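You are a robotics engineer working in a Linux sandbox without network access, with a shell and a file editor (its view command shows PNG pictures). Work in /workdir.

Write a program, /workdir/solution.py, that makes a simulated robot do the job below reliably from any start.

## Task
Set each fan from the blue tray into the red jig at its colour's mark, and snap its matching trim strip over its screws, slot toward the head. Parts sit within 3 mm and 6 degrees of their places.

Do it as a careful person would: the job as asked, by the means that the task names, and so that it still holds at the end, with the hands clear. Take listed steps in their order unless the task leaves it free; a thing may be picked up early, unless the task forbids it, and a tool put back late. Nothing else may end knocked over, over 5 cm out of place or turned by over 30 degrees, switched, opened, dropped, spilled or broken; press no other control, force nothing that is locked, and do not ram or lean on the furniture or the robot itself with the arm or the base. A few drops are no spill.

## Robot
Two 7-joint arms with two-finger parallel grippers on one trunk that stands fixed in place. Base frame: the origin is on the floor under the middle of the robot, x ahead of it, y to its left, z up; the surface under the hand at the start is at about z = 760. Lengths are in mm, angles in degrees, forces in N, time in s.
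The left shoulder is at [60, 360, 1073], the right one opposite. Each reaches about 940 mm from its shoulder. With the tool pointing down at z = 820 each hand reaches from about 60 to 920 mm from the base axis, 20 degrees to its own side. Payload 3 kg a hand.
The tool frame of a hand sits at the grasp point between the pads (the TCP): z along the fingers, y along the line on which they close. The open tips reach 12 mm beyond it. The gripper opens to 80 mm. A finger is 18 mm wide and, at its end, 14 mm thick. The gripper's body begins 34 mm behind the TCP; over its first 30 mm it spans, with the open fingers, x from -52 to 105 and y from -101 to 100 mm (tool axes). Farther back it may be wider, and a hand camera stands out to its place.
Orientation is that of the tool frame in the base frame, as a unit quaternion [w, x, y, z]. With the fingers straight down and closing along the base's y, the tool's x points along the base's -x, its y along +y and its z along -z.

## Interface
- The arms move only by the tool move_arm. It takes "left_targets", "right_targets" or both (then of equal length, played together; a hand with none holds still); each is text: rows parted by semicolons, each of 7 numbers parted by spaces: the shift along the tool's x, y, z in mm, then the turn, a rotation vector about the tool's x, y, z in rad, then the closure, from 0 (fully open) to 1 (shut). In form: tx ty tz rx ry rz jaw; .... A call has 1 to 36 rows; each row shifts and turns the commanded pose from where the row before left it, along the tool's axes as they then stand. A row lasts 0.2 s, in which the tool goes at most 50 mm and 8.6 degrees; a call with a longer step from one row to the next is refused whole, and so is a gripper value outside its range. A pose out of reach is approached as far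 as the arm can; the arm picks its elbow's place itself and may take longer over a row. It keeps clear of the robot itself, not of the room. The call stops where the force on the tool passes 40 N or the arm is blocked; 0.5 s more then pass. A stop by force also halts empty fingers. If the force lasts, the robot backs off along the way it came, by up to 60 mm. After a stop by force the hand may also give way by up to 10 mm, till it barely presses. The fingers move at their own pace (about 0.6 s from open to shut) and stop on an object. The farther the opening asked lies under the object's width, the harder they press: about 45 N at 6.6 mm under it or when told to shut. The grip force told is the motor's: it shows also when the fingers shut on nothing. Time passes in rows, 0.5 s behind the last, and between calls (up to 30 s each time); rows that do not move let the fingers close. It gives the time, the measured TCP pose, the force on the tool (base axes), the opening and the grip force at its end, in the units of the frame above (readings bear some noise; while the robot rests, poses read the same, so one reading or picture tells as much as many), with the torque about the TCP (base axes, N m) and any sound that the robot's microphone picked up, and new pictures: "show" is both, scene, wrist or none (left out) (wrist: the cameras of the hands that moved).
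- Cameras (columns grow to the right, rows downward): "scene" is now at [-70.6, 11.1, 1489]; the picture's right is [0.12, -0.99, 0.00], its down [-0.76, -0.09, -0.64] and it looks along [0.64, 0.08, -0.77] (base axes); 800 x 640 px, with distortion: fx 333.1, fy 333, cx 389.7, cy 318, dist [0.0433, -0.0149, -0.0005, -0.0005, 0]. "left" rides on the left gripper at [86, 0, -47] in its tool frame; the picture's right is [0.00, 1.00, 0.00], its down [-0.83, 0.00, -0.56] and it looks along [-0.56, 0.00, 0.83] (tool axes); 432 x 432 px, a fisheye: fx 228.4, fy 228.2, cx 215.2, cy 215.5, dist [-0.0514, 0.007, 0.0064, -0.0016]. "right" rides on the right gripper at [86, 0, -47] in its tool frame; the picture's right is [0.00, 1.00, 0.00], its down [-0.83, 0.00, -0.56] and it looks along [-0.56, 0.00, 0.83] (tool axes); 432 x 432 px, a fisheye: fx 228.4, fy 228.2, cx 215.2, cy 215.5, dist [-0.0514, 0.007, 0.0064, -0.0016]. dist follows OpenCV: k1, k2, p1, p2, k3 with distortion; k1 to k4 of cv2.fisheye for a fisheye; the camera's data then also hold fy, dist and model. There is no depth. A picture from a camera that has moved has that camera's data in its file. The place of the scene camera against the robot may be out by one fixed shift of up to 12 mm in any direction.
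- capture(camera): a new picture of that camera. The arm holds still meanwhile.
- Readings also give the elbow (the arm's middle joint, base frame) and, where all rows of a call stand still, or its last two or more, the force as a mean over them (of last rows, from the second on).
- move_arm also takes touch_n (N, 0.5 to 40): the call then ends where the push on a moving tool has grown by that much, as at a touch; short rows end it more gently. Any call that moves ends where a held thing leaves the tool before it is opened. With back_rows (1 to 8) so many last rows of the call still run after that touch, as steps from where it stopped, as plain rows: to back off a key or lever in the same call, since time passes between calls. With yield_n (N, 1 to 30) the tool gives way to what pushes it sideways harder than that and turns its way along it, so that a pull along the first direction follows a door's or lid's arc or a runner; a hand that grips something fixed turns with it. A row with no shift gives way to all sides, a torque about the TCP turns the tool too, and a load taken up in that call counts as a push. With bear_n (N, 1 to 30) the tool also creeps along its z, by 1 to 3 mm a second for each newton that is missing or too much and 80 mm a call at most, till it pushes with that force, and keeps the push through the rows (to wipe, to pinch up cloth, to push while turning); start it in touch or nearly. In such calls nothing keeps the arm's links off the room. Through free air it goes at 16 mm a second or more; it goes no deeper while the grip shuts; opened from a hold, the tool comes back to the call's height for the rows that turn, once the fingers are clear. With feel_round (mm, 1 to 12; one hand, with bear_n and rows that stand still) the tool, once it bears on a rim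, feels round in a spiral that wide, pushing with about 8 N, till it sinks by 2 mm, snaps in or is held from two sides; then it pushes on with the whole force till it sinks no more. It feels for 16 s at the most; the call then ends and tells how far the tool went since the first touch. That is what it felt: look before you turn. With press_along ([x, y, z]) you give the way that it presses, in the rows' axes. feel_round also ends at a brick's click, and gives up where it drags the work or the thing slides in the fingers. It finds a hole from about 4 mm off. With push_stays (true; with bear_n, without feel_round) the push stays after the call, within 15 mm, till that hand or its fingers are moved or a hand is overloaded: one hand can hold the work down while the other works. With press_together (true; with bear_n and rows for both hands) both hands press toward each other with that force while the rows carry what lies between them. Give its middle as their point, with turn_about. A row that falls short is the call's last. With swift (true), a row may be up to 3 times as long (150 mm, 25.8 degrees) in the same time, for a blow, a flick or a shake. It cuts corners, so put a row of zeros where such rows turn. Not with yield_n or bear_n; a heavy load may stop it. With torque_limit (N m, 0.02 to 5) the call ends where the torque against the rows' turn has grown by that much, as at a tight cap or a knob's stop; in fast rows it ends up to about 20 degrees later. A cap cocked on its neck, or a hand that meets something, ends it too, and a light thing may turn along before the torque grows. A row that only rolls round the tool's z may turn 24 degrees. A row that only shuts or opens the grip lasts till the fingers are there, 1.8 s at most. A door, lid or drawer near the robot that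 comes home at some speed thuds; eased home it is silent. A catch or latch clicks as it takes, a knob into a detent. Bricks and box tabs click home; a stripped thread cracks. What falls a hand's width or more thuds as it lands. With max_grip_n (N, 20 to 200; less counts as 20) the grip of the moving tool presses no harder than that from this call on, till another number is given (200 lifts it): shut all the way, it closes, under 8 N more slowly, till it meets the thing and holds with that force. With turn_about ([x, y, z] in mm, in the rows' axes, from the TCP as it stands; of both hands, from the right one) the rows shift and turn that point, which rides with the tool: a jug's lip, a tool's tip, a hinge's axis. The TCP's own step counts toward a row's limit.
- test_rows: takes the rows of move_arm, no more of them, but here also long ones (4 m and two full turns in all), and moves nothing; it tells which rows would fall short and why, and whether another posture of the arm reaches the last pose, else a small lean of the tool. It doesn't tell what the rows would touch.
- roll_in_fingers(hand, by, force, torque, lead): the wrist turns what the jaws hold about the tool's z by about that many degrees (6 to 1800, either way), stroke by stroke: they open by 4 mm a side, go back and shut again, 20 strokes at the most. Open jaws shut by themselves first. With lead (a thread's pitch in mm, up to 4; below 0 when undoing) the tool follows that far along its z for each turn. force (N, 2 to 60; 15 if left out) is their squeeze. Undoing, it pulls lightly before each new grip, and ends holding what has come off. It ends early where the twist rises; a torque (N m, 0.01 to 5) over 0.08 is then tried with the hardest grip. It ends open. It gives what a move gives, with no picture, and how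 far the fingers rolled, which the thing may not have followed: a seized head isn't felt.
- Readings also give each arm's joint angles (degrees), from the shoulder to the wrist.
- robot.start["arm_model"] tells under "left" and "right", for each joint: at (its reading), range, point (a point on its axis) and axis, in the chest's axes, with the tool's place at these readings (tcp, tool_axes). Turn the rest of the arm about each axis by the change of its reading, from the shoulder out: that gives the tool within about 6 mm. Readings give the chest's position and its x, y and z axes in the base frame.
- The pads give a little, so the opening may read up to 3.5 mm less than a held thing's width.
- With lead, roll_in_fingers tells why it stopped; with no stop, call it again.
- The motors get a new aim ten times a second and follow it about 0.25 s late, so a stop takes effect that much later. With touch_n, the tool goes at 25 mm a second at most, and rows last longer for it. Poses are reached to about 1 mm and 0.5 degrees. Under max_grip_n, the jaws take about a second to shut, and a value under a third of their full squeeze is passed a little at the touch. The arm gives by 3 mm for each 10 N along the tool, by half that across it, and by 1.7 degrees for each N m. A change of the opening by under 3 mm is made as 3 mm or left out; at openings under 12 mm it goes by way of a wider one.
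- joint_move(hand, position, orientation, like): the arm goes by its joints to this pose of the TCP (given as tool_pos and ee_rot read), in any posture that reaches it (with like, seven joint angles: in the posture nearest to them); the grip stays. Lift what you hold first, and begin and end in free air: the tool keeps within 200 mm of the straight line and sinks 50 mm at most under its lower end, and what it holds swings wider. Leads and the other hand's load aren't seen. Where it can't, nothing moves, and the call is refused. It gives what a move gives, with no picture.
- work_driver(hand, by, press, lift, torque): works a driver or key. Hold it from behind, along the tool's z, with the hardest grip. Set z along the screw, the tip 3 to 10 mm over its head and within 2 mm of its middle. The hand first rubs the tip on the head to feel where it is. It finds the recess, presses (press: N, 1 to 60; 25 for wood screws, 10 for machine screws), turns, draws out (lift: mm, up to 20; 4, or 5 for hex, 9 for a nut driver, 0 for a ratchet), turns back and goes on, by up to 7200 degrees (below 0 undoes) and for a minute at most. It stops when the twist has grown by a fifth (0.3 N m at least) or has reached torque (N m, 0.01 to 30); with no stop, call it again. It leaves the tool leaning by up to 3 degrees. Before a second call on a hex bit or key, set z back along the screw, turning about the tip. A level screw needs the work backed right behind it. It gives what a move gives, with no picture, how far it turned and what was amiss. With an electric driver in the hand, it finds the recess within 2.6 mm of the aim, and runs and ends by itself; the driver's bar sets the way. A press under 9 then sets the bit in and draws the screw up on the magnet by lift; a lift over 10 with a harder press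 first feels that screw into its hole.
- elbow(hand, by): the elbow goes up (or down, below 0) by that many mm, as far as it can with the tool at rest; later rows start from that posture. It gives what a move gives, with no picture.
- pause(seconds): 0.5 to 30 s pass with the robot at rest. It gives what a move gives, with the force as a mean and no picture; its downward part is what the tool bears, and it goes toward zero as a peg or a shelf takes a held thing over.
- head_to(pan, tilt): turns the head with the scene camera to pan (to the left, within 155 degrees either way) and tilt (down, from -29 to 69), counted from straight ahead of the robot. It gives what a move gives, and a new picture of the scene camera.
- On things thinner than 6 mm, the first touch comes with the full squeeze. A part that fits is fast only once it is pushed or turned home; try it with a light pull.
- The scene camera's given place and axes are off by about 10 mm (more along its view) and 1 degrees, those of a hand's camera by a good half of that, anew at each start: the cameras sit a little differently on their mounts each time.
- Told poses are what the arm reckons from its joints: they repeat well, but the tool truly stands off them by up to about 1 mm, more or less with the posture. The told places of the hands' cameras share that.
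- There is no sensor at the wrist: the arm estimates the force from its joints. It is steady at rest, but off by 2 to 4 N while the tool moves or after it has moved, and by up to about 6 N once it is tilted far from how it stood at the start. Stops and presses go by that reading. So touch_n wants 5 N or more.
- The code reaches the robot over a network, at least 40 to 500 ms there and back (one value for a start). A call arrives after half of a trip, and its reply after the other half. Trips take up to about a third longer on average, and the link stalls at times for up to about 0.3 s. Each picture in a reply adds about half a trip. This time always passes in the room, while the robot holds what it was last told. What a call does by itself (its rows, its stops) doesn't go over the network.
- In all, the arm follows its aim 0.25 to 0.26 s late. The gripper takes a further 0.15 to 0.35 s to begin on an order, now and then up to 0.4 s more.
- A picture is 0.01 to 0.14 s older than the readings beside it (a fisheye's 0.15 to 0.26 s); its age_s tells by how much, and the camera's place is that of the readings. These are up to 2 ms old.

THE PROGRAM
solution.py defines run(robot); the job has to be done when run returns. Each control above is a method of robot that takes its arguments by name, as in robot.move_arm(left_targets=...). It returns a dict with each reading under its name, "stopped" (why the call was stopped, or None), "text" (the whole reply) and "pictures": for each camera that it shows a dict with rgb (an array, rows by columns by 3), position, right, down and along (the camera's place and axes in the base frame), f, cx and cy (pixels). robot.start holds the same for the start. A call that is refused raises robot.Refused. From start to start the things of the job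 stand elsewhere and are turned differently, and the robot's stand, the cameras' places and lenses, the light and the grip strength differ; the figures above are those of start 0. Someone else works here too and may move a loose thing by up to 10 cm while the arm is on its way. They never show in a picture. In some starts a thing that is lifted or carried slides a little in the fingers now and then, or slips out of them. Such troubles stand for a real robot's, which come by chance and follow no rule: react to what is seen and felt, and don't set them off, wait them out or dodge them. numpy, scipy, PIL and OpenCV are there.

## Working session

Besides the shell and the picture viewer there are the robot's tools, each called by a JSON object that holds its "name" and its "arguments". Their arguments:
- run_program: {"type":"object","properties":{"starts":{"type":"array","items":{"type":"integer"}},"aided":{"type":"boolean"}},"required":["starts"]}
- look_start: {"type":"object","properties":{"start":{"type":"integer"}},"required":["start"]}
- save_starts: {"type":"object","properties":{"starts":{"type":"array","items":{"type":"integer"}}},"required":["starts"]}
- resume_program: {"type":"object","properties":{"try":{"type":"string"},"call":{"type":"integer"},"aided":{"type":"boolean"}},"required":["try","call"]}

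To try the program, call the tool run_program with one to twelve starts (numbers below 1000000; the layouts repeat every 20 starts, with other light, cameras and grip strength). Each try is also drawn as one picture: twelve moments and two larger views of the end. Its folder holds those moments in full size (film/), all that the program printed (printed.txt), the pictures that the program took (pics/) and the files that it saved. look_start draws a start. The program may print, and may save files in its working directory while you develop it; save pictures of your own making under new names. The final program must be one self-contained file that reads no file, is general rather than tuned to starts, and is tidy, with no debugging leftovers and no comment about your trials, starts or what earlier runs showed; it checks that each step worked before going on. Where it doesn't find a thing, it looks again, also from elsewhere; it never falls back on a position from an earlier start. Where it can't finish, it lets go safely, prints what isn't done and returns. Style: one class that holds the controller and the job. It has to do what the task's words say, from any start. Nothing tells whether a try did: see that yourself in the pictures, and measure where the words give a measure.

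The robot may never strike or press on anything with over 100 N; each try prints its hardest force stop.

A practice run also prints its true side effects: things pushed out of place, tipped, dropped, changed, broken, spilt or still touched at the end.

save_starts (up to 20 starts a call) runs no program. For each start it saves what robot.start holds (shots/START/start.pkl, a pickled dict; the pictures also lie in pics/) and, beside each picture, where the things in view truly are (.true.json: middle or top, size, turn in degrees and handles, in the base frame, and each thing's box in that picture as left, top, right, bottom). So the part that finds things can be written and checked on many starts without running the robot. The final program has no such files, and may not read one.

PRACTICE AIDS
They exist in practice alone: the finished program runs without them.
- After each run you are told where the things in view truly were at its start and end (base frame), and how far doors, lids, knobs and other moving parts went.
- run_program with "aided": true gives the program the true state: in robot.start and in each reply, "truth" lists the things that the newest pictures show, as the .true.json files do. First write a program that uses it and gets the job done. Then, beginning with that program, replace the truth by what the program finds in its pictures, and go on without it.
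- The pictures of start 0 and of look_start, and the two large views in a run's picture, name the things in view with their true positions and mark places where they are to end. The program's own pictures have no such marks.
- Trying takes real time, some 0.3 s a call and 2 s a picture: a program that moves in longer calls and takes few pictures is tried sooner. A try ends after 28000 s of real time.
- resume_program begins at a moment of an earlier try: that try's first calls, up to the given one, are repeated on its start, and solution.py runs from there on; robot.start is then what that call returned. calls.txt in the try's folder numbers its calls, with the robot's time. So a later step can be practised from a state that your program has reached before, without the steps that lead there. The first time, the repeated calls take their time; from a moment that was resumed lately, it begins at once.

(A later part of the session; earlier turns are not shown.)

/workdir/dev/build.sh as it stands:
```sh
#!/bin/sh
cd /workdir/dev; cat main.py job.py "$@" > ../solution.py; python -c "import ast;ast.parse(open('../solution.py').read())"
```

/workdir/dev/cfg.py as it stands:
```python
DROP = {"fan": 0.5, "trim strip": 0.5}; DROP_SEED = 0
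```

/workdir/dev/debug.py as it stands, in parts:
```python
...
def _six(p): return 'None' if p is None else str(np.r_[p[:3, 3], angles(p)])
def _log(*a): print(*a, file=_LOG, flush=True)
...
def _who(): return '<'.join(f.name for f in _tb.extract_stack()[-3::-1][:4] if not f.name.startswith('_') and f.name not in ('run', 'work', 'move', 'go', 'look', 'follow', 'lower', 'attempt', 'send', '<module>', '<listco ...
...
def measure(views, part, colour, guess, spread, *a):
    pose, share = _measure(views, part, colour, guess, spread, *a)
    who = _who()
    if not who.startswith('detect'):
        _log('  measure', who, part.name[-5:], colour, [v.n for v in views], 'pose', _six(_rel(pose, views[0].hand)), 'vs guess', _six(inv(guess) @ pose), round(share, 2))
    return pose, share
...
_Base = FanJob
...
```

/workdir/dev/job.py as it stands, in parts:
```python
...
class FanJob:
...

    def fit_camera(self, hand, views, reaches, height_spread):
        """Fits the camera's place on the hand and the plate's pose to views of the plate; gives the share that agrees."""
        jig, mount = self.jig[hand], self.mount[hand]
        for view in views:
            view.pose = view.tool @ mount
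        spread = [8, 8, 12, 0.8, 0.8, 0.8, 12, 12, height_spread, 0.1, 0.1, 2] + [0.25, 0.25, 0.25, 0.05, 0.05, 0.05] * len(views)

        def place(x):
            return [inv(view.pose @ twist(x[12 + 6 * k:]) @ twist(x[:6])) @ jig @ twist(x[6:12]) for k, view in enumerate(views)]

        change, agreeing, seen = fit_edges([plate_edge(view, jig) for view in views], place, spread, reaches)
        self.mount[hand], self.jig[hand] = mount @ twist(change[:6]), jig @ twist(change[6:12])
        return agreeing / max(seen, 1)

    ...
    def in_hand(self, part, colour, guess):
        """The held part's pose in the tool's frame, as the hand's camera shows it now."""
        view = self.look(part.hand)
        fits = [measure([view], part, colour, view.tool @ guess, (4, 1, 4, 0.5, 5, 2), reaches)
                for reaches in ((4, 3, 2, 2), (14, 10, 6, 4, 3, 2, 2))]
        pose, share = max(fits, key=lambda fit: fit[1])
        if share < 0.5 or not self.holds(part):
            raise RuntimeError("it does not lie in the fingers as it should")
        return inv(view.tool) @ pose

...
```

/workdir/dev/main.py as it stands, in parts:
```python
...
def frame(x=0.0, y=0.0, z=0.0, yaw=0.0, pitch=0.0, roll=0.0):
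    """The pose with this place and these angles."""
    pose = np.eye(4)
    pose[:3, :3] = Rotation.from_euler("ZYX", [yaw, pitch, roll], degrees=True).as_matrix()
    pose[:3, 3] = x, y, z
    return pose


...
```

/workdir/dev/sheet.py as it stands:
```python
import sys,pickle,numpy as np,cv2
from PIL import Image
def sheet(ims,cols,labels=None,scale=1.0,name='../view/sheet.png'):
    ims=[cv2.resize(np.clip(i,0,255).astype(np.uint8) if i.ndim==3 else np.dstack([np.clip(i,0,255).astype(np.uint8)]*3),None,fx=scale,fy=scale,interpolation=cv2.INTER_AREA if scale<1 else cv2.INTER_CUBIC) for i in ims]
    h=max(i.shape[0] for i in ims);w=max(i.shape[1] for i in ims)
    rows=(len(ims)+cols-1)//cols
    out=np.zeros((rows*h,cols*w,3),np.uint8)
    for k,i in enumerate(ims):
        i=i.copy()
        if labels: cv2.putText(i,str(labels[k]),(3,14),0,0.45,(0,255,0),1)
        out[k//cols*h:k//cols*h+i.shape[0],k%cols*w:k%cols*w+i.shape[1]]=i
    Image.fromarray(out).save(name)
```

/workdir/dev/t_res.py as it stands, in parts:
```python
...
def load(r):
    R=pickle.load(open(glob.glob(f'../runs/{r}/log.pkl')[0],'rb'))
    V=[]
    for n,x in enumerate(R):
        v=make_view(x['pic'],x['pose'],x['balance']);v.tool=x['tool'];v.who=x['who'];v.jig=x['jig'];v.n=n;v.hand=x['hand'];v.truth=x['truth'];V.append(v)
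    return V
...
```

{"name": "run_program", "arguments": {"starts": [24,26], "aided": true}}

```text
start 24: the program ran to its end; ended at 514 s after 282 calls; force stops 0; side effects: none; picture: runs/011_start24/film.png
truly, at the start (base frame, mm): pink tray fan middle [545.0, 234.0, 789.0], turned 1.0 degrees; blue tray fan middle [542.0, 382.0, 789.0], turned 1.0 degrees; yellow tray fan middle [546.0, 160.0, 789.0], turned 1.0 degrees; purple tray fan middle [544.0, 308.0, 789.0], turned 1.0 degrees; pink trim strip middle [545.0, -353.0, 777.0], turned 0.0 degrees; blue trim strip middle [545.0, -441.0, 777.0], turned 0.0 degrees; yellow trim strip middle [545.0, -309.0, 777.0], turned 0.0 degrees; purple trim strip middle [545.0, -397.0, 777.0], turned 0.0 degrees; fan tray middle [545.0, 271.0, 767.0], turned -89.0 degrees; trim strip middle [765.0, 215.0, 801.0], turned 0.0 degrees; carton flap middle [827.0, -210.0, 950.0], turned to -0.0 degrees (shut 0.0, open 150.0); trim strip middle [765.0, 40.0, 801.0], turned 0.0 degrees; finished hand fan middle [776.0, 215.0, 783.0], turned 0.0 degrees; batch card middle [770.0, -370.0, 760.0], turned -90.0 degrees; finished hand fan middle [776.0, 40.0, 783.0], turned 0.0 degrees; fan carton middle [830.0, -210.0, 855.0], turned -90.0 degrees
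truly, at the end (base frame, mm): pink tray fan middle [568.0, 14.0, 797.0], turned 0.0 degrees; blue tray fan middle [569.0, -62.0, 797.0], turned 0.0 degrees; yellow tray fan middle [568.0, -138.0, 797.0], turned 0.0 degrees; purple tray fan middle [568.0, -214.0, 797.0], turned 0.0 degrees; pink trim strip middle [527.0, 14.0, 813.0], turned 0.0 degrees; blue trim strip middle [528.0, -62.0, 813.0], turned 0.0 degrees; yellow trim strip middle [527.0, -138.0, 813.0], turned 0.0 degrees; purple trim strip middle [527.0, -214.0, 813.0], turned 0.0 degrees; fan tray middle [545.0, 271.0, 767.0], turned -89.0 degrees; trim strip middle [765.0, 215.0, 801.0], turned 0.0 degrees; finished hand fan middle [776.0, 215.0, 783.0], turned 0.0 degrees
truly, parts that move: carton flap turns from 0 (shut) to 150 (open) degrees: -0 at the start, -0 to 125 on the way, -0 at the end; carton flap turns from 0 (shut) to 150 (open) degrees: -0 at the start, -0 to -0 on the way, -0 at the end; carton flap turns from 0 (shut) to 150 (open) degrees: 125 at the start, 125 to 125 on the way, 125 at the end; fan head turns from 0 (shut) to 80 (open) degrees: 0 at the start, 0 to 0 on the way, 0 at the end; top pedestal drawer slides from 0 (shut) to 455 (open) mm: 0 at the start, 0 to 0 on the way, 0 at the end; fan impeller turns from 0 (shut) to 360 (open) degrees: 0 at the start, 0 to 0 on the way, 0 at the end; direction switch slides from 0 (shut) to 8 (open) mm: -0 at the start, -0 to -0 on the way, -0 at the end; fan button slides from 0 (shut) to 1 (open) mm: -0 at the start, -0 to -0 on the way, -0 at the end

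start 26: the program ran to its end; ended at 536 s after 282 calls; force stops 0; side effects: none; picture: runs/011_start26/film.png
truly, at the start (base frame, mm): pink tray fan middle [667.0, 345.0, 789.0], turned 4.0 degrees; blue tray fan middle [657.0, 493.0, 789.0], turned 4.0 degrees; yellow tray fan middle [671.0, 272.0, 789.0], turned 4.0 degrees; purple tray fan middle [662.0, 419.0, 789.0], turned 4.0 degrees; pink trim strip middle [645.0, -203.0, 777.0], turned 0.0 degrees; blue trim strip middle [645.0, -291.0, 777.0], turned 0.0 degrees; yellow trim strip middle [645.0, -159.0, 777.0], turned 0.0 degrees; purple trim strip middle [645.0, -247.0, 777.0], turned 0.0 degrees; carton flap middle [927.0, -60.0, 950.0], turned to -0.0 degrees (shut 0.0, open 150.0); fan carton middle [930.0, -60.0, 855.0], turned -90.0 degrees; batch card middle [870.0, -220.0, 760.0], turned -90.0 degrees; fan tray middle [665.0, 383.0, 767.0], turned -86.0 degrees; fan carton middle [930.0, 50.0, 855.0], turned -90.0 degrees; carton flap middle [982.0, 50.0, 979.0], turned to 125.0 degrees (shut 0.0, open 150.0); trim strip middle [865.0, 190.0, 801.0], turned 0.0 degrees; trim strip middle [865.0, 365.0, 801.0], turned 0.0 degrees
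truly, at the end (base frame, mm): pink tray fan middle [668.0, 164.0, 797.0], turned 0.0 degrees; blue tray fan middle [668.0, 88.0, 797.0], turned 0.0 degrees; yellow tray fan middle [669.0, 12.0, 797.0], turned 0.0 degrees; purple tray fan middle [668.0, -64.0, 797.0], turned 0.0 degrees; pink trim strip middle [627.0, 164.0, 813.0], turned 0.0 degrees; blue trim strip middle [627.0, 88.0, 813.0], turned 0.0 degrees; yellow trim strip middle [628.0, 12.0, 813.0], turned 0.0 degrees; purple trim strip middle [627.0, -64.0, 813.0], turned 0.0 degrees; fan tray middle [665.0, 383.0, 767.0], turned -86.0 degrees
truly, parts that move: carton flap turns from 0 (shut) to 150 (open) degrees: -0 at the start, -0 to -0 on the way, -0 at the end; carton flap turns from 0 (shut) to 150 (open) degrees: 125 at the start, 125 to 125 on the way, 125 at the end; fan head turns from 0 (shut) to 80 (open) degrees: 0 at the start, 0 to 0 on the way, 0 at the end; top pedestal drawer slides from 0 (shut) to 455 (open) mm: 0 at the start, 0 to 0 on the way, 0 at the end; carton flap turns from 0 (shut) to 150 (open) degrees: -0 at the start, -0 to 125 on the way, -0 at the end; fan head turns from 0 (shut) to 80 (open) degrees: 0 at the start, 0 to 0 on the way, 0 at the end; fan head turns from 0 (shut) to 80 (open) degrees: 0 at the start, 0 to 0 on the way, 0 at the end; fan button slides from 0 (shut) to 1 (open) mm: -0 at the start, -0 to -0 on the way, -0 at the end
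```

```bash
cd /workdir/runs; cat 011_*/printed.txt; grep -v "camera\|picture" 011_start26/log.txt | sed -n '/set_fan/,$p' | head -60 | cut -c1-190; grep -h "measure fan_in_nest\|measure strip_in\|measure in_hand<bring" 011_*/log.txt | sed 's/pose.*vs guess//' | awk '{print $2, $NF}' | sort | awk '{a[$1]=a[$1]" "$2} END{for(k in a) print k, a[k]}'
```

```text
  detect approach<take<bring<set_fan fan pink 11 [-28.36 292.26  39.11   3.38  -2.36   0.22]
#31 t=88.2 l approach [-25.2 292.2 106.6] F=[0.0, 0.6, 0.3] w=38.0 err [-0.4 -0.2 -0.1  0.2 -0.2  0. ]  
#32 t=91.8 l approach [-24.1 292.6  57.2] F=[-0.8, 0.4, 0.8] w=38.0 err [ 0.7  0.1  0.5  0.2 -0.2  0. ]  
  measure approach<take<bring<set_fan fan pink [11, 12] pose [-27.99 292.41  37.4    3.41  -3.42   0.38] vs guess [ 0.3   0.12 -1.72  0.04 -1.06  0.16] 1.0
#34 t=96.6 l take [-24.3 292.6  26.5] F=[0.0, 1.1, 2.0] w=38.0 err [ 0.1 -0.  -0.5  0.1  0.5  0.1]  
#35 t=98.9 l fingers<take<bring<set_fan [-24.3 292.6  26.5] F=[-0.2, 1.4, 2.0] w=23.8   
  measure in_hand<take<bring<set_fan fan pink [13] pose [-28.71 292.3   37.95   3.53  -2.91   0.45] vs guess [-0.69 -0.06  0.6   0.12  0.51  0.07] 1.0
  measure in_hand<take<bring<set_fan fan pink [13] pose [-20.56 292.85  33.13   3.65  -7.27   0.39] vs guess [ 7.17 -0.04 -4.71  0.26 -3.84  0.02] 0.79
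#37 t=105.0 l carry [-23.5 114.3  64.8] F=[0.0, 1.4, -1.8] w=23.8 err [-0.3  0.3  0.6 -0.2 -0.4 -0.1]  
  measure in_hand<bring<set_fan fan pink [14] pose [-27.22 114.32  76.36  -0.24   0.1   -0.05] vs guess [ 0.12 -0.01 -0.09  0.    0.02 -0.01] 1.0
  measure in_hand<bring<set_fan fan pink [14] pose [-20.12 114.41  71.62   0.06  -4.07  -0.  ] vs guess [ 7.23  0.12 -4.83  0.31 -4.14  0.03] 0.83
#39 t=108.4 l set_fan [-23.5 114.4  64.3] F=[-1.7, 0.3, -0.5] w=23.8 err [-0.3  0.4  0.1  0.2  0.3 -0.1]  
#40 t=112.2 l set_fan [-22.9 113.9  36.5] F=[-1.5, 1.0, 6.8] w=23.8 err [ 0.3 -0.1  3.3 -0.2 -0.2  0.3]  
#41 t=115.4 l fingers<set_fan [-22.8 113.9  36.5] F=[-1.1, 0.2, 1.3] w=38.0   
#42 t=117.0 l lift [-23.5 113.6  78.1] F=[-1.0, 1.0, 0.2] w=38.0 err [-0.7 -0.2 -3.4  0.   0.  -0. ]  
#43 t=118.5 l  [  8.8 114.5 112.2] F=[-0.8, -0.1, 0.6] w=38.0 err [ 0.1  0.5 -0.1  0.3  0.2  0.1]  
#45 t=122.0 l  [-25.4 113.9  79.1] F=[-1.0, -0.4, 1.7] w=38.0 err [ 0.9 -0.1 -0.2 -0.3  0.2  0.1]  
  measure fan_in_nest<set_fan fan pink [15, 16] pose [-25.75 113.92  46.95  -0.16  -0.18  -0.02] vs guess [ 0.55 -0.08 -0.35 -0.16 -0.18 -0.02] 1.0
#47 t=128.0 l  [-233.8  399.4  252.6] F=[0.6, -0.3, 0.9] w=38.0 err [-1.2 -0.2 -1.1 -0.2 -0.2 -0.1]  
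#48 t=132.6 r  [  7.8 113.5 112. ] F=[0.7, -0.1, -0.2] w=22.1 err [-0.9 -0.5 -0.3  0.4  0.1  0.1]  
#50 t=136.0 r  [-26.7 114.1  79.7] F=[0.3, 0.6, 0.7] w=22.1 err [-0.4  0.1  0.4 -0.3 -0.1 -0.1]  
  measure fan_in_nest<fit_strip fan pink [17, 18] pose [-26.11 114.55  47.76  -0.23   0.19  -0.01] vs guess [ 0.19  0.55  0.46 -0.23  0.19 -0.01] 1.0
#52 t=142.5 r  [   0.9 -320.3  210.2] F=[1.4, 0.9, 0.2] w=22.1 err [ 0.9 -0.3  0.2 -0.1  0.1  0.1]  
  detect survey<approach<take<bring strip yellow 19 [  -7.36 -206.88    8.25   -1.2    -2.61   -0.05]
  detect survey<approach<take<bring strip pink 19 [  -7.5  -251.86    8.69   -0.61   -2.28    0.08]
  detect survey<approach<take<bring strip purple 19 [  -7.37 -296.68    7.96   -0.24   -2.17    0.1 ]
  detect survey<approach<take<bring strip blue 19 [  -7.36 -341.47    8.23    0.3    -2.15    0.05]
#54 t=148.7 r  [  27.1 -251.9   90.9] F=[0.7, 0.9, -0.2] w=22.1 err [-0.2  0.4 -0.4  0.2 -0.2 -0.2]  
  detect approach<take<bring<fit_strip strip pink 20 [  -7.94 -252.75   12.53    0.08   -0.33   -0.09]
#56 t=152.4 r approach [  -7.6 -253.5   86.1] F=[0.6, 1.2, 1.1] w=22.1 err [ 0.4 -0.7  0.5  0.   0.2 -0.2]  
#57 t=156.3 r approach [  -6.9 -252.1   34.8] F=[0.2, 0.7, 0.5] w=22.1 err [ 1.1  0.7 -0.8 -0.1  0.   0.2]  
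  measure approach<take<bring<fit_strip strip pink [20, 21] pose [  -8.05 -252.61   13.27   -0.09    0.18   -0.33] vs guess [-0.11  0.14  0.74 -0.17  0.51 -0.24] 1.0
#59 t=160.2 r take [  -8.5 -252.    21.9] F=[0.3, 0.6, 0.9] w=22.1 err [-0.5  0.6 -0.4  0.1 -0.5  0.2]  
#60 t=162.5 r fingers<take<bring<fit_strip [  -8.3 -252.1   22. ] F=[0.4, 0.9, 0.5] w=13.2   
  measure in_hand<take<bring<fit_strip strip pink [22] pose [  -8.27 -251.29   13.38    0.     -0.05   -0.49] vs guess [-0.22  1.32  0.11  0.09 -0.24 -0.16] 0.94
  measure in_hand<take<bring<fit_strip strip pink [22] pose [  -8.28 -251.29   13.39    0.01   -0.06   -0.48] vs guess [-0.23  1.32  0.12  0.09 -0.24 -0.15] 0.94
#62 t=169.1 r carry [-26.6  68.8  44.5] F=[1.4, -0.5, 0.6] w=13.2 err [ 0.   0.1  0.1  0.1 -0.2  0.1]  
  measure in_hand<bring<fit_strip strip pink [23] pose [-26.7   69.71  36.02   0.02  -0.43  -0.13] vs guess [-0.22  0.02  0.12  0.11 -0.03 -0.1 ] 0.94
  measure in_hand<bring<fit_strip strip pink [23] pose [-26.68  69.71  36.     0.02  -0.43  -0.13] vs guess [-0.2   0.02  0.1   0.11 -0.04 -0.1 ] 0.94
#64 t=173.5 r fit_strip [-25.8 113.6  72.2] F=[0.7, 0.5, -0.6] w=13.2 err [ 0.6 -0.  -0.1 -0.2 -0.  -0.2]  
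#65 t=175.2 r fit_strip [-25.9 113.6  62.6] F=[0.5, -0.3, 5.6] w=13.2 err [ 0.5 -0.   2.3 -0.2 -0.  -0.3]  
#66 t=177.5 r fingers<fit_strip [-25.9 114.1  62.7] F=[0.6, 0.6, 5.6] w=20.5   
#67 t=178.8 r lift [-26.7 113.9  80.1] F=[-0.2, -0.1, -0.3] w=20.5 err [-0.8 -0.2 -2.6 -0.1  0.   0. ]  
#68 t=180.3 r  [  9.6 114.  115.2] F=[1.5, 0.1, 0.1] w=20.5 err [ 0.7 -0.4  0.5  0.1  0.3  0.1]  
#70 t=183.8 r  [-26.2 114.1  81.1] F=[1.1, 1.0, 0.7] w=20.5 err [-0.1 -0.4 -0.6 -0.3 -0.2  0.2]  
  measure strip_in_seat<fit_strip strip pink [24, 25] pose [-26.22 114.63  51.73  -0.25   0.83   0.01] vs guess [-0.11  0.08  1.03 -0.01  0.83  0.01] 0.99
#72 t=188.2 r fingers<press<fit_strip [-26.2 114.   81.1] F=[1.1, 1.0, 0.7] w=0.0   
#73 t=189.5 r  [-36.2 115.4  71.8] F=[1.4, -0.3, 1.5] w=0.0 err [-0.1  0.9  0.1  0.1 -0.2  0.1]  
#74 t=194.0 r press<fit_strip [-34.7 115.2  62.1] F=[-4.2, -6.3, 22.6] w=0.0 err [ 1.4  0.6 14.4  0.2  0.  -0. ]  ['heard: snap']
#75 t=195.4 r lift [-35.3 113.9  78.3] F=[1.7, 1.6, -0.7] w=0.0 err [ -0.6  -1.2 -13.8  -0.1  -0.   -0.2]  
#76 t=200.5 r  [-235.  -398.9  252.3] F=[0.3, 1.6, -0.3] w=0.0 err [-1.2  1.1  0.  -0.1  0.   0.1]  
#77 t=203.7 l  [ -0.1 442.8  98.2] F=[-1.1, 0.5, 1.5] w=38.0 err [-0.3  0.9 -0.6  0.1  0.1 -0.3]  
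  detect approach<take<bring<set_fan fan blue 26 [-37.21 440.2   38.97   3.47  -2.25   0.11]
#79 t=207.2 l approach [-33.9 440.  106.9] F=[-0.6, 0.7, 0.4] w=38.0 err [-0.2 -0.3  0.3  0.2  0.   0.3]  
#80 t=210.8 l approach [-33.2 440.2  55.5] F=[-1.9, -0.4, 1.8] w=38.0 err [ 0.6 -0.2 -1.1  0.2  0.  -0.2]  
  measure approach<take<bring<set_fan fan blue [26, 27] pose [-37.04 440.04  37.58   3.58  -3.57   0.1 ] vs guess [ 0.1  -0.17 -1.39  0.11 -1.33  0.  ] 1.0
#82 t=215.5 l take [-33.2 440.8  27.5] F=[-1.6, 0.2, 1.4] w=38.0 err [ 0.2  0.5  0.2 -0.1 -0.   0. ]  
#83 t=217.8 l fingers<take<bring<set_fan [-33.2 440.7  27.6] F=[-1.2, -0.1, 1.5] w=23.8   
  measure in_hand<take<bring<set_fan fan blue [28] pose [-37.85 440.43  38.29   3.44  -2.91   0.19] vs guess [-0.73  0.43  0.75 -0.14  0.66  0.08] 1.0
  measure in_hand<take<bring<set_fan fan blue [28] pose [-37.85 440.43  38.29   3.45  -2.91   0.19] vs guess [-0.74  0.43  0.75 -0.14  0.66  0.08] 1.0
in_hand<bring<fit_strip  0.89 0.89 0.93 0.93 0.93 0.93 0.93 0.94 0.94 0.94 0.94 0.94 0.95 0.95 0.97 0.97
strip_in_seat<fit_strip  0.98 0.99 0.99 0.99 0.99 0.99 1.0 1.0
in_hand<bring<set_fan  0.53 0.74 0.79 0.82 0.83 1.0 1.0 1.0 1.0 1.0 1.0 1.0 1.0 1.0 1.0 1.0
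fan_in_nest<set_fan  1.0 1.0 1.0 1.0 1.0 1.0 1.0 1.0
fan_in_nest<fit_strip  0.8 1.0 1.0 1.0 1.0 1.0 1.0 1.0
```

```bash
cd /workdir/dev && python - <<'E'
s=open('job.py').read()
s=s.replace('''        fits = [measure([view], part, colour, view.tool @ guess, (4, 1, 4, 0.5, 5, 2), reaches)
                for reaches in ((4, 3, 2, 2), (14, 10, 6, 4, 3, 2, 2))]
        pose, share = max(fits, key=lambda fit: fit[1])
''','''        fits = [measure([view], part, colour, view.tool @ guess @ frame(x=along, pitch=pitch), (4, 1, 4, 0.5, 5, 2), (6, 4, 3, 2, 2))
                for along in (0, -5, 5, -10, 10) for pitch in (0, -8, 8)]
        pose, share = max(fits, key=lambda fit: round(fit[1], 1))
''')
open('job.py','w').write(s)
s=open('debug.py').read()
s=s.replace("if not who.startswith('detect'):","if not who.startswith(('detect', 'in_hand')):")
s=s.replace('''    def fit_camera(''','''    def in_hand(s, part, colour, guess):
        r = _Base.in_hand(s, part, colour, guess)
        _log('  held', _who(), part.name[-5:], colour, 'vs guess', _six(inv(guess) @ r))
        return r
    def fit_camera(''')
open('debug.py','w').write(s)
E
./build.sh debug.py cfg.py drops.py
```

```text
(no output)
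```

{"name": "run_program", "arguments": {"starts": [40,41,42,43,44,45], "aided": true}}

```text
start 40: the program ran to its end; ended at 620 s after 369 calls; force stops 0; side effects: none; picture: runs/012_start40/film.png
truly, at the start (base frame, mm): pink tray fan middle [502.0, 347.0, 789.0], turned 1.0 degrees; blue tray fan middle [499.0, 495.0, 789.0], turned 1.0 degrees; yellow tray fan middle [504.0, 273.0, 789.0], turned 1.0 degrees; purple tray fan middle [500.0, 421.0, 789.0], turned 1.0 degrees; pink trim strip middle [495.0, -253.0, 777.0], turned 0.0 degrees; blue trim strip middle [495.0, -341.0, 777.0], turned 0.0 degrees; yellow trim strip middle [495.0, -209.0, 777.0], turned 0.0 degrees; purple trim strip middle [495.0, -297.0, 777.0], turned 0.0 degrees; carton flap middle [777.0, -110.0, 950.0], turned to -0.0 degrees (shut 0.0, open 150.0); fan tray middle [502.0, 384.0, 767.0], turned -89.0 degrees; trim strip middle [715.0, 315.0, 801.0], turned 0.0 degrees; fan carton middle [780.0, -110.0, 855.0], turned -90.0 degrees; finished hand fan middle [726.0, 315.0, 783.0], turned 0.0 degrees; carton flap middle [832.0, 0.0, 979.0], turned to 125.0 degrees (shut 0.0, open 150.0); trim strip middle [715.0, 140.0, 801.0], turned 0.0 degrees; batch card middle [720.0, -270.0, 760.0], turned -90.0 degrees
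truly, at the end (base frame, mm): pink tray fan middle [519.0, 114.0, 797.0], turned 0.0 degrees; blue tray fan middle [518.0, 38.0, 797.0], turned 1.0 degrees; yellow tray fan middle [518.0, -38.0, 797.0], turned 0.0 degrees; purple tray fan middle [494.0, 9.0, 820.0], turned 9.0 degrees; pink trim strip middle [478.0, 114.0, 813.0], turned 0.0 degrees; blue trim strip middle [477.0, 38.0, 813.0], turned 1.0 degrees; yellow trim strip middle [477.0, -38.0, 813.0], turned -1.0 degrees; purple trim strip middle [495.0, -297.0, 777.0], turned 0.0 degrees; fan tray middle [502.0, 384.0, 767.0], turned -89.0 degrees; trim strip middle [715.0, 315.0, 801.0], turned 0.0 degrees; finished hand fan middle [726.0, 315.0, 783.0], turned 0.0 degrees; batch card middle [720.0, -270.0, 760.0], turned -90.0 degrees; trim strip middle [715.0, 140.0, 801.0], turned 0.0 degrees
truly, parts that move: carton flap turns from 0 (shut) to 150 (open) degrees: -0 at the start, -0 to -0 on the way, -0 at the end; carton flap turns from 0 (shut) to 150 (open) degrees: 125 at the start, 125 to 125 on the way, 125 at the end; fan head turns from 0 (shut) to 80 (open) degrees: 0 at the start, 0 to 0 on the way, 0 at the end; carton flap turns from 0 (shut) to 150 (open) degrees: -0 at the start, -0 to 125 on the way, -0 at the end; top pedestal drawer slides from 0 (shut) to 455 (open) mm: 0 at the start, 0 to 0 on the way, 0 at the end; fan impeller turns from 0 (shut) to 360 (open) degrees: 0 at the start, 0 to 0 on the way, 0 at the end; direction switch slides from 0 (shut) to 8 (open) mm: -0 at the start, -0 to -0 on the way, -0 at the end; fan head turns from 0 (shut) to 80 (open) degrees: 0 at the start, 0 to 0 on the way, 0 at the end
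The pink trim strip: practice drop.
The purple fan: practice drop.
The purple fan: its place could not be measured.
The purple fan: something is in the fingers' way.
The purple fan: something is in the fingers' way.
The purple fan: its place could not be measured.
Not done: the purple fan is not in the jig.

start 41: the program ran to its end; ended at 823 s after 572 calls; force stops 0; side effects: none; picture: runs/012_start41/film.png
truly, at the start (base frame, mm): pink tray fan middle [628.0, 279.0, 789.0], turned 2.0 degrees; blue tray fan middle [623.0, 427.0, 789.0], turned 2.0 degrees; yellow tray fan middle [631.0, 205.0, 789.0], turned 2.0 degrees; purple tray fan middle [625.0, 353.0, 789.0], turned 2.0 degrees; pink trim strip middle [595.0, -303.0, 777.0], turned 0.0 degrees; blue trim strip middle [595.0, -391.0, 777.0], turned 0.0 degrees; yellow trim strip middle [595.0, -259.0, 777.0], turned 0.0 degrees; purple trim strip middle [595.0, -347.0, 777.0], turned 0.0 degrees; trim strip middle [815.0, 265.0, 801.0], turned 0.0 degrees; trim strip middle [815.0, 90.0, 801.0], turned 0.0 degrees; fan tray middle [628.0, 316.0, 767.0], turned -88.0 degrees; finished hand fan middle [826.0, 265.0, 783.0], turned 0.0 degrees; finished hand fan middle [826.0, 90.0, 783.0], turned 0.0 degrees; fan head middle [914.0, 265.0, 788.0], turned to 0.0 degrees (shut 0.0, open 80.0); carton flap middle [932.0, -50.0, 979.0], turned to 125.0 degrees (shut 0.0, open 150.0); fan head middle [914.0, 90.0, 788.0], turned to 0.0 degrees (shut 0.0, open 80.0)
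truly, at the end (base frame, mm): pink tray fan middle [579.0, 137.0, 789.0], turned -7.0 degrees; blue tray fan middle [618.0, -12.0, 797.0], turned -1.0 degrees; yellow tray fan middle [623.0, 44.0, 803.0], turned 7.0 degrees; purple tray fan middle [618.0, -164.0, 797.0], turned 0.0 degrees; pink trim strip middle [595.0, -303.0, 777.0], turned 0.0 degrees; blue trim strip middle [577.0, -12.0, 813.0], turned -1.0 degrees; yellow trim strip middle [595.0, -259.0, 777.0], turned 0.0 degrees; purple trim strip middle [579.0, -233.0, 768.0], turned 19.0 degrees; fan tray middle [628.0, 316.0, 767.0], turned -88.0 degrees
truly, parts that move: fan head turns from 0 (shut) to 80 (open) degrees: 0 at the start, 0 to 0 on the way, 0 at the end; carton flap turns from 0 (shut) to 150 (open) degrees: 125 at the start, -0 to 125 on the way, -0 at the end; fan head turns from 0 (shut) to 80 (open) degrees: 0 at the start, 0 to 0 on the way, 0 at the end; carton flap turns from 0 (shut) to 150 (open) degrees: -0 at the start, -0 to -0 on the way, -0 at the end; carton flap turns from 0 (shut) to 150 (open) degrees: 125 at the start, 125 to 125 on the way, 125 at the end; fan head turns from 0 (shut) to 80 (open) degrees: 0 at the start, 0 to 0 on the way, 0 at the end; top pedestal drawer slides from 0 (shut) to 455 (open) mm: 0 at the start, 0 to 0 on the way, 0 at the end; fan impeller turns from 0 (shut) to 360 (open) degrees: 0 at the start, 0 to 0 on the way, 0 at the end
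The pink fan: practice drop.
The pink fan: it is not in sight.
The pink fan: it is not in sight.
The pink fan: it is not in sight.
The pink fan: it is not in sight.
The yellow fan: practice drop.
The yellow fan: its place could not be measured.
The yellow fan: its place could not be measured.
The yellow fan: its place could not be measured.
The yellow fan: its place could not be measured.
The purple fan: practice drop.
The purple trim strip: practice drop.
The purple trim strip: something is in the fingers' way.
The purple trim strip: something is in the fingers' way.
The purple trim strip: something is in the fingers' way.
The purple trim strip: something is in the fingers' way.
Not done: the yellow fan is not in the jig.
Not done: the pink fan is not in the jig.
Not done: the purple fan has no strip snapped on.

start 42: the program ran to its end; ended at 795 s after 529 calls; force stops 0; side effects: none; picture: runs/012_start42/film.png
truly, at the start (base frame, mm): pink tray fan middle [649.0, 214.0, 789.0], turned -9.0 degrees; blue tray fan middle [672.0, 360.0, 789.0], turned -9.0 degrees; yellow tray fan middle [637.0, 141.0, 789.0], turned -9.0 degrees; purple tray fan middle [660.0, 287.0, 789.0], turned -9.0 degrees; pink trim strip middle [645.0, -353.0, 777.0], turned 0.0 degrees; blue trim strip middle [645.0, -441.0, 777.0], turned 0.0 degrees; yellow trim strip middle [645.0, -309.0, 777.0], turned 0.0 degrees; purple trim strip middle [645.0, -397.0, 777.0], turned 0.0 degrees; fan tray middle [656.0, 251.0, 767.0], turned -99.0 degrees; trim strip middle [865.0, 215.0, 801.0], turned 0.0 degrees; trim strip middle [865.0, 40.0, 801.0], turned 0.0 degrees; finished hand fan middle [876.0, 215.0, 783.0], turned 0.0 degrees
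truly, at the end (base frame, mm): pink tray fan middle [668.0, 14.0, 797.0], turned 0.0 degrees; blue tray fan middle [668.0, -62.0, 797.0], turned 0.0 degrees; yellow tray fan middle [636.0, 139.0, 789.0], turned -10.0 degrees; purple tray fan middle [669.0, -214.0, 797.0], turned 0.0 degrees; pink trim strip middle [627.0, 14.0, 813.0], turned 0.0 degrees; blue trim strip middle [629.0, -141.0, 780.0], turned -3.0 degrees; yellow trim strip middle [645.0, -309.0, 777.0], turned 0.0 degrees; purple trim strip middle [628.0, -214.0, 813.0], turned 0.0 degrees; fan tray middle [656.0, 251.0, 767.0], turned -99.0 degrees
truly, parts that move: carton flap turns from 0 (shut) to 150 (open) degrees: -0 at the start, -0 to -0 on the way, -0 at the end; carton flap turns from 0 (shut) to 150 (open) degrees: 125 at the start, 125 to 125 on the way, 125 at the end; fan head turns from 0 (shut) to 80 (open) degrees: 0 at the start, 0 to 0 on the way, 0 at the end; top pedestal drawer slides from 0 (shut) to 455 (open) mm: 0 at the start, 0 to 0 on the way, 0 at the end; fan impeller turns from 0 (shut) to 360 (open) degrees: 0 at the start, 0 to 0 on the way, 0 at the end; carton flap turns from 0 (shut) to 150 (open) degrees: -0 at the start, -0 to -0 on the way, -0 at the end; direction switch slides from 0 (shut) to 8 (open) mm: -0 at the start, -0 to -0 on the way, -0 at the end; fan head turns from 0 (shut) to 80 (open) degrees: 0 at the start, 0 to 0 on the way, 0 at the end
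The blue trim strip: practice drop.
The blue trim strip: its place could not be measured.
The blue trim strip: its place could not be measured.
The blue trim strip: its place could not be measured.
The blue trim strip: its place could not be measured.
The yellow fan: it does not go into its nest.
The yellow fan: it does not go into its nest.
The yellow fan: it does not go into its nest.
The yellow fan: it does not go into its nest.
The yellow fan: it does not go into its nest.
Not done: the yellow fan is not in the jig.
Not done: the blue fan has no strip snapped on.

start 43: the program ran to its end; ended at 852 s after 554 calls; force stops 0; side effects: none; picture: runs/012_start43/film.png
truly, at the start (base frame, mm): pink tray fan middle [614.0, 358.0, 789.0], turned -3.0 degrees; blue tray fan middle [620.0, 505.0, 789.0], turned -3.0 degrees; yellow tray fan middle [611.0, 284.0, 789.0], turned -3.0 degrees; purple tray fan middle [617.0, 431.0, 789.0], turned -3.0 degrees; pink trim strip middle [595.0, -203.0, 777.0], turned 0.0 degrees; blue trim strip middle [595.0, -291.0, 777.0], turned 0.0 degrees; yellow trim strip middle [595.0, -159.0, 777.0], turned 0.0 degrees; purple trim strip middle [595.0, -247.0, 777.0], turned 0.0 degrees; carton flap middle [877.0, -60.0, 950.0], turned to -0.0 degrees (shut 0.0, open 150.0); fan tray middle [617.0, 395.0, 767.0], turned -92.0 degrees; batch card middle [820.0, -220.0, 760.0], turned -90.0 degrees; fan carton middle [880.0, -60.0, 855.0], turned -90.0 degrees; carton flap middle [932.0, 50.0, 979.0], turned to 125.0 degrees (shut 0.0, open 150.0); trim strip middle [815.0, 190.0, 801.0], turned 0.0 degrees; fan carton middle [880.0, 50.0, 855.0], turned -90.0 degrees; trim strip middle [815.0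, 365.0, 801.0], turned 0.0 degrees
truly, at the end (base frame, mm): pink tray fan middle [616.0, 359.0, 789.0], turned 10.0 degrees; blue tray fan middle [618.0, 88.0, 797.0], turned 0.0 degrees; yellow tray fan middle [670.0, -3.0, 800.0], turned -15.0 degrees; purple tray fan middle [619.0, -64.0, 797.0], turned 0.0 degrees; pink trim strip middle [595.0, -203.0, 777.0], turned 0.0 degrees; blue trim strip middle [577.0, 88.0, 813.0], turned 0.0 degrees; yellow trim strip middle [595.0, -159.0, 777.0], turned 0.0 degrees; purple trim strip middle [578.0, -64.0, 813.0], turned 0.0 degrees; fan tray middle [617.0, 395.0, 767.0], turned -92.0 degrees
truly, parts that move: carton flap turns from 0 (shut) to 150 (open) degrees: -0 at the start, -0 to -0 on the way, -0 at the end; carton flap turns from 0 (shut) to 150 (open) degrees: 125 at the start, 125 to 125 on the way, 125 at the end; fan head turns from 0 (shut) to 80 (open) degrees: 0 at the start, 0 to 0 on the way, 0 at the end; top pedestal drawer slides from 0 (shut) to 455 (open) mm: 0 at the start, 0 to 0 on the way, 0 at the end; carton flap turns from 0 (shut) to 150 (open) degrees: -0 at the start, -0 to 125 on the way, -0 at the end; fan impeller turns from 0 (shut) to 360 (open) degrees: 0 at the start, 0 to 0 on the way, 0 at the end; fan head turns from 0 (shut) to 80 (open) degrees: 0 at the start, 0 to 0 on the way, 0 at the end; fan head turns from 0 (shut) to 80 (open) degrees: 0 at the start, 0 to 0 on the way, 0 at the end
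The pink fan: practice drop.
The pink fan: it is not in sight.
The pink fan: it is not in sight.
The pink fan: it is not in sight.
The pink fan: it is not in sight.
The yellow fan: practice drop.
The yellow fan: it is not in sight.
The yellow fan: it is not in sight.
The yellow fan: it is not in sight.
The yellow fan: it is not in sight.
The purple fan: practice drop.
The purple fan: it does not go into its nest.
Not done: the yellow fan is not in the jig.
Not done: the pink fan is not in the jig.

start 44: the program ran to its end; ended at 910 s after 566 calls; force stops 0; side effects: none; picture: runs/012_start44/film.png
truly, at the start (base frame, mm): pink tray fan middle [545.0, 234.0, 789.0], turned 1.0 degrees; blue tray fan middle [542.0, 382.0, 789.0], turned 1.0 degrees; yellow tray fan middle [546.0, 160.0, 789.0], turned 1.0 degrees; purple tray fan middle [544.0, 308.0, 789.0], turned 1.0 degrees; pink trim strip middle [545.0, -353.0, 777.0], turned 0.0 degrees; blue trim strip middle [545.0, -441.0, 777.0], turned 0.0 degrees; yellow trim strip middle [545.0, -309.0, 777.0], turned 0.0 degrees; purple trim strip middle [545.0, -397.0, 777.0], turned 0.0 degrees; trim strip middle [765.0, 215.0, 801.0], turned 0.0 degrees; finished hand fan middle [776.0, 215.0, 783.0], turned 0.0 degrees; fan tray middle [545.0, 271.0, 767.0], turned -89.0 degrees; trim strip middle [765.0, 40.0, 801.0], turned 0.0 degrees; finished hand fan middle [776.0, 40.0, 783.0], turned 0.0 degrees; fan head middle [864.0, 215.0, 788.0], turned to 0.0 degrees (shut 0.0, open 80.0); carton flap middle [827.0, -210.0, 950.0], turned to -0.0 degrees (shut 0.0, open 150.0); battery cell middle [905.0, 145.0, 792.0], turned -90.0 degrees
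truly, at the end (base frame, mm): pink tray fan middle [568.0, 14.0, 797.0], turned -1.0 degrees; blue tray fan middle [569.0, -62.0, 797.0], turned 0.0 degrees; yellow tray fan middle [536.0, 82.0, 785.0], turned 0.0 degrees; purple tray fan middle [568.0, -214.0, 797.0], turned 0.0 degrees; pink trim strip middle [534.0, -169.0, 771.0], turned 0.0 degrees; blue trim strip middle [528.0, -62.0, 813.0], turned 0.0 degrees; yellow trim strip middle [545.0, -309.0, 777.0], turned 0.0 degrees; purple trim strip middle [527.0, -214.0, 813.0], turned 0.0 degrees; fan tray middle [545.0, 272.0, 767.0], turned -89.0 degrees; trim strip middle [765.0, 215.0, 801.0], turned 0.0 degrees; finished hand fan middle [776.0, 215.0, 783.0], turned 0.0 degrees
truly, parts that move: fan head turns from 0 (shut) to 80 (open) degrees: 0 at the start, 0 to 0 on the way, 0 at the end; carton flap turns from 0 (shut) to 150 (open) degrees: -0 at the start, -0 to 125 on the way, -0 at the end; carton flap turns from 0 (shut) to 150 (open) degrees: -0 at the start, -0 to -0 on the way, -0 at the end; carton flap turns from 0 (shut) to 150 (open) degrees: 125 at the start, 125 to 125 on the way, 125 at the end; top pedestal drawer slides from 0 (shut) to 455 (open) mm: 0 at the start, 0 to 0 on the way, 0 at the end; direction switch slides from 0 (shut) to 8 (open) mm: -0 at the start, -0 to -0 on the way, -0 at the end; fan head turns from 0 (shut) to 80 (open) degrees: 0 at the start, 0 to 0 on the way, 0 at the end; fan head turns from 0 (shut) to 80 (open) degrees: 0 at the start, 0 to 0 on the way, 0 at the end
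The pink trim strip: practice drop.
The pink trim strip: something is in the fingers' way.
The pink trim strip: something is in the fingers' way.
The pink trim strip: something is in the fingers' way.
The pink trim strip: something is in the fingers' way.
The yellow fan: practice drop.
The yellow fan: its place could not be measured.
The yellow fan: its place could not be measured.
The yellow fan: its place could not be measured.
The yellow fan: its place could not be measured.
Not done: the yellow fan is not in the jig.
Not done: the pink fan has no strip snapped on.

start 45: the program ran to its end; ended at 1071 s after 856 calls; force stops 0; side effects: none; picture: runs/012_start45/film.png
truly, at the start (base frame, mm): pink tray fan middle [592.0, 275.0, 789.0], turned 2.0 degrees; blue tray fan middle [587.0, 422.0, 789.0], turned 2.0 degrees; yellow tray fan middle [594.0, 201.0, 789.0], turned 2.0 degrees; purple tray fan middle [589.0, 348.0, 789.0], turned 2.0 degrees; pink trim strip middle [595.0, -303.0, 777.0], turned 0.0 degrees; blue trim strip middle [595.0, -391.0, 777.0], turned 0.0 degrees; yellow trim strip middle [595.0, -259.0, 777.0], turned 0.0 degrees; purple trim strip middle [595.0, -347.0, 777.0], turned 0.0 degrees; fan tray middle [592.0, 312.0, 767.0], turned -88.0 degrees; carton flap middle [877.0, -160.0, 950.0], turned to -0.0 degrees (shut 0.0, open 150.0); trim strip middle [815.0, 90.0, 801.0], turned 0.0 degrees; trim strip middle [815.0, 265.0, 801.0], turned 0.0 degrees; fan carton middle [880.0, -160.0, 855.0], turned -90.0 degrees; finished hand fan middle [826.0, 90.0, 783.0], turned 0.0 degrees; finished hand fan middle [826.0, 265.0, 783.0], turned 0.0 degrees
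truly, at the end (base frame, mm): pink tray fan middle [601.0, 265.0, 789.0], turned 8.0 degrees; blue tray fan middle [606.0, 139.0, 791.0], turned -16.0 degrees; yellow tray fan middle [592.0, 208.0, 789.0], turned -4.0 degrees; purple tray fan middle [673.0, 174.0, 824.0], turned -5.0 degrees; pink trim strip middle [595.0, -303.0, 777.0], turned 0.0 degrees; blue trim strip middle [595.0, -391.0, 777.0], turned 0.0 degrees; yellow trim strip middle [595.0, -259.0, 777.0], turned 0.0 degrees; purple trim strip middle [595.0, -347.0, 777.0], turned 0.0 degrees; fan tray middle [592.0, 312.0, 767.0], turned -88.0 degrees
truly, parts that move: carton flap turns from 0 (shut) to 150 (open) degrees: -0 at the start, -0 to 125 on the way, 125 at the end; carton flap turns from 0 (shut) to 150 (open) degrees: -0 at the start, -0 to -0 on the way, -0 at the end; carton flap turns from 0 (shut) to 150 (open) degrees: 125 at the start, 125 to 125 on the way, 125 at the end; fan head turns from 0 (shut) to 80 (open) degrees: 0 at the start, 0 to 0 on the way, 0 at the end; top pedestal drawer slides from 0 (shut) to 455 (open) mm: 0 at the start, 0 to 0 on the way, 0 at the end; fan impeller turns from 0 (shut) to 360 (open) degrees: 0 at the start, 0 to 0 on the way, 0 at the end; fan head turns from 0 (shut) to 80 (open) degrees: 0 at the start, 0 to 0 on the way, 0 at the end; fan head turns from 0 (shut) to 80 (open) degrees: 0 at the start, 0 to 0 on the way, 0 at the end
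The pink fan: practice drop.
The pink fan: it is not in sight.
The pink fan: it is not in sight.
The pink fan: it is not in sight.
The pink fan: it is not in sight.
The blue fan: practice drop.
The blue fan: its place could not be measured.
The blue fan: its place could not be measured.
The blue fan: its place could not be measured.
The blue fan: its place could not be measured.
The yellow fan: something is in the fingers' way.
The yellow fan: something is in the fingers' way.
The yellow fan: something is in the fingers' way.
The yellow fan: something is in the fingers' way.
The yellow fan: something is in the fingers' way.
The purple fan: practice drop.
The purple fan: its place could not be measured.
The purple fan: it is not in sight.
The purple fan: its place could not be measured.
The purple fan: its place could not be measured.
Not done: the yellow fan is not in the jig.
Not done: the pink fan is not in the jig.
Not done: the purple fan is not in the jig.
Not done: the blue fan is not in the jig.
```

```bash
cd /workdir/dev && cat > landed.py <<'E'
import sys,pickle,glob,re
from sheet import *
ims=[];lab=[]
off=int(sys.argv[3]) if len(sys.argv)>3 else 0
for d in sorted(glob.glob(f'../runs/{sys.argv[1]}')):
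    R=pickle.load(open(d+'/log.pkl','rb'))
    for l in open(d+'/log.txt'):
        m=re.match(r"DROP \('([\w ]+)', '(\w+)'\) at \[(.*)\] next picture (\d+)",l)
        if m and sys.argv[2] in m[1]:
            i=int(m[4])+off;x=R[i]
            ims.append((255*(np.clip(x['pic']['rgb']*x['balance'],0,255)/255)**0.8)[:300,40:400]);lab.append(f"{d[-6:]} {i} {m[2]} y={m[3].split()[1]}")
sheet(ims,5,lab,1.05)
E
python landed.py '012_*' fan
```

```text
(no output)
```

View /workdir/view/sheet.png

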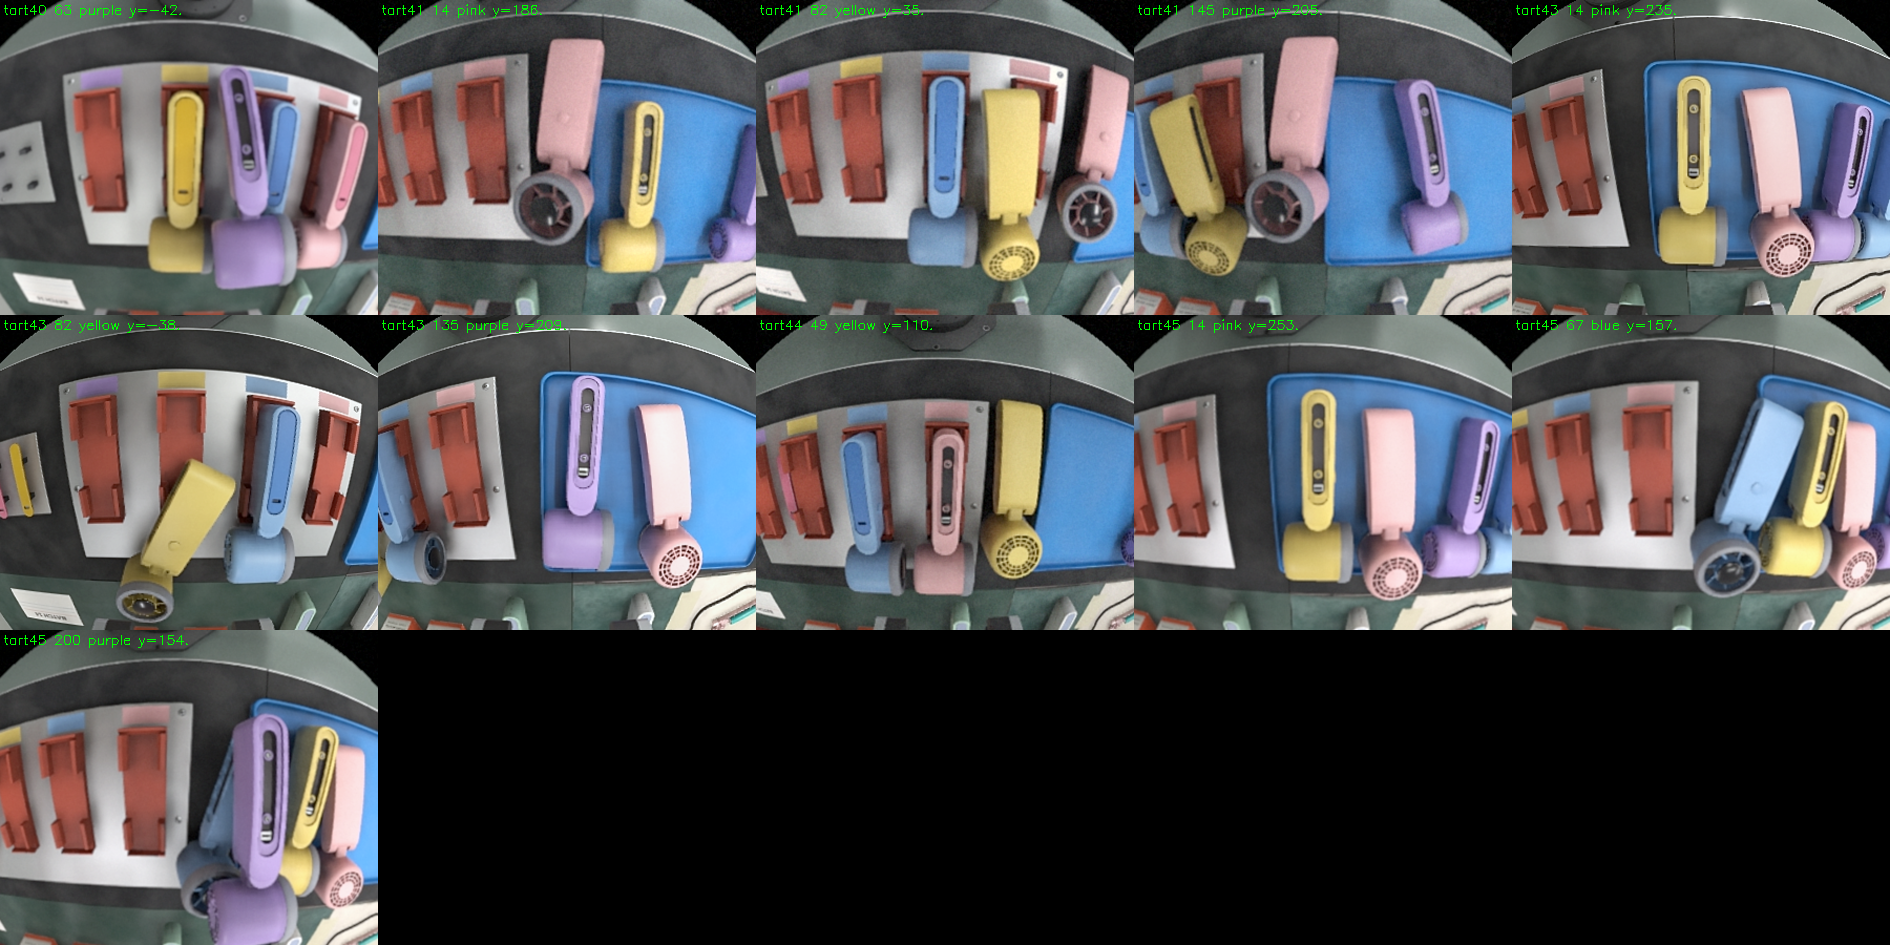

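```bash
cd /workdir/dev && sed -i 's/^sheet(ims,5,lab,1.05)/sheet(ims,5,lab,float(sys.argv[4]) if len(sys.argv)>4 else 1.05)/' landed.py && python landed.py '012_*' strip 2 1.2
```

```text
(no output)
```

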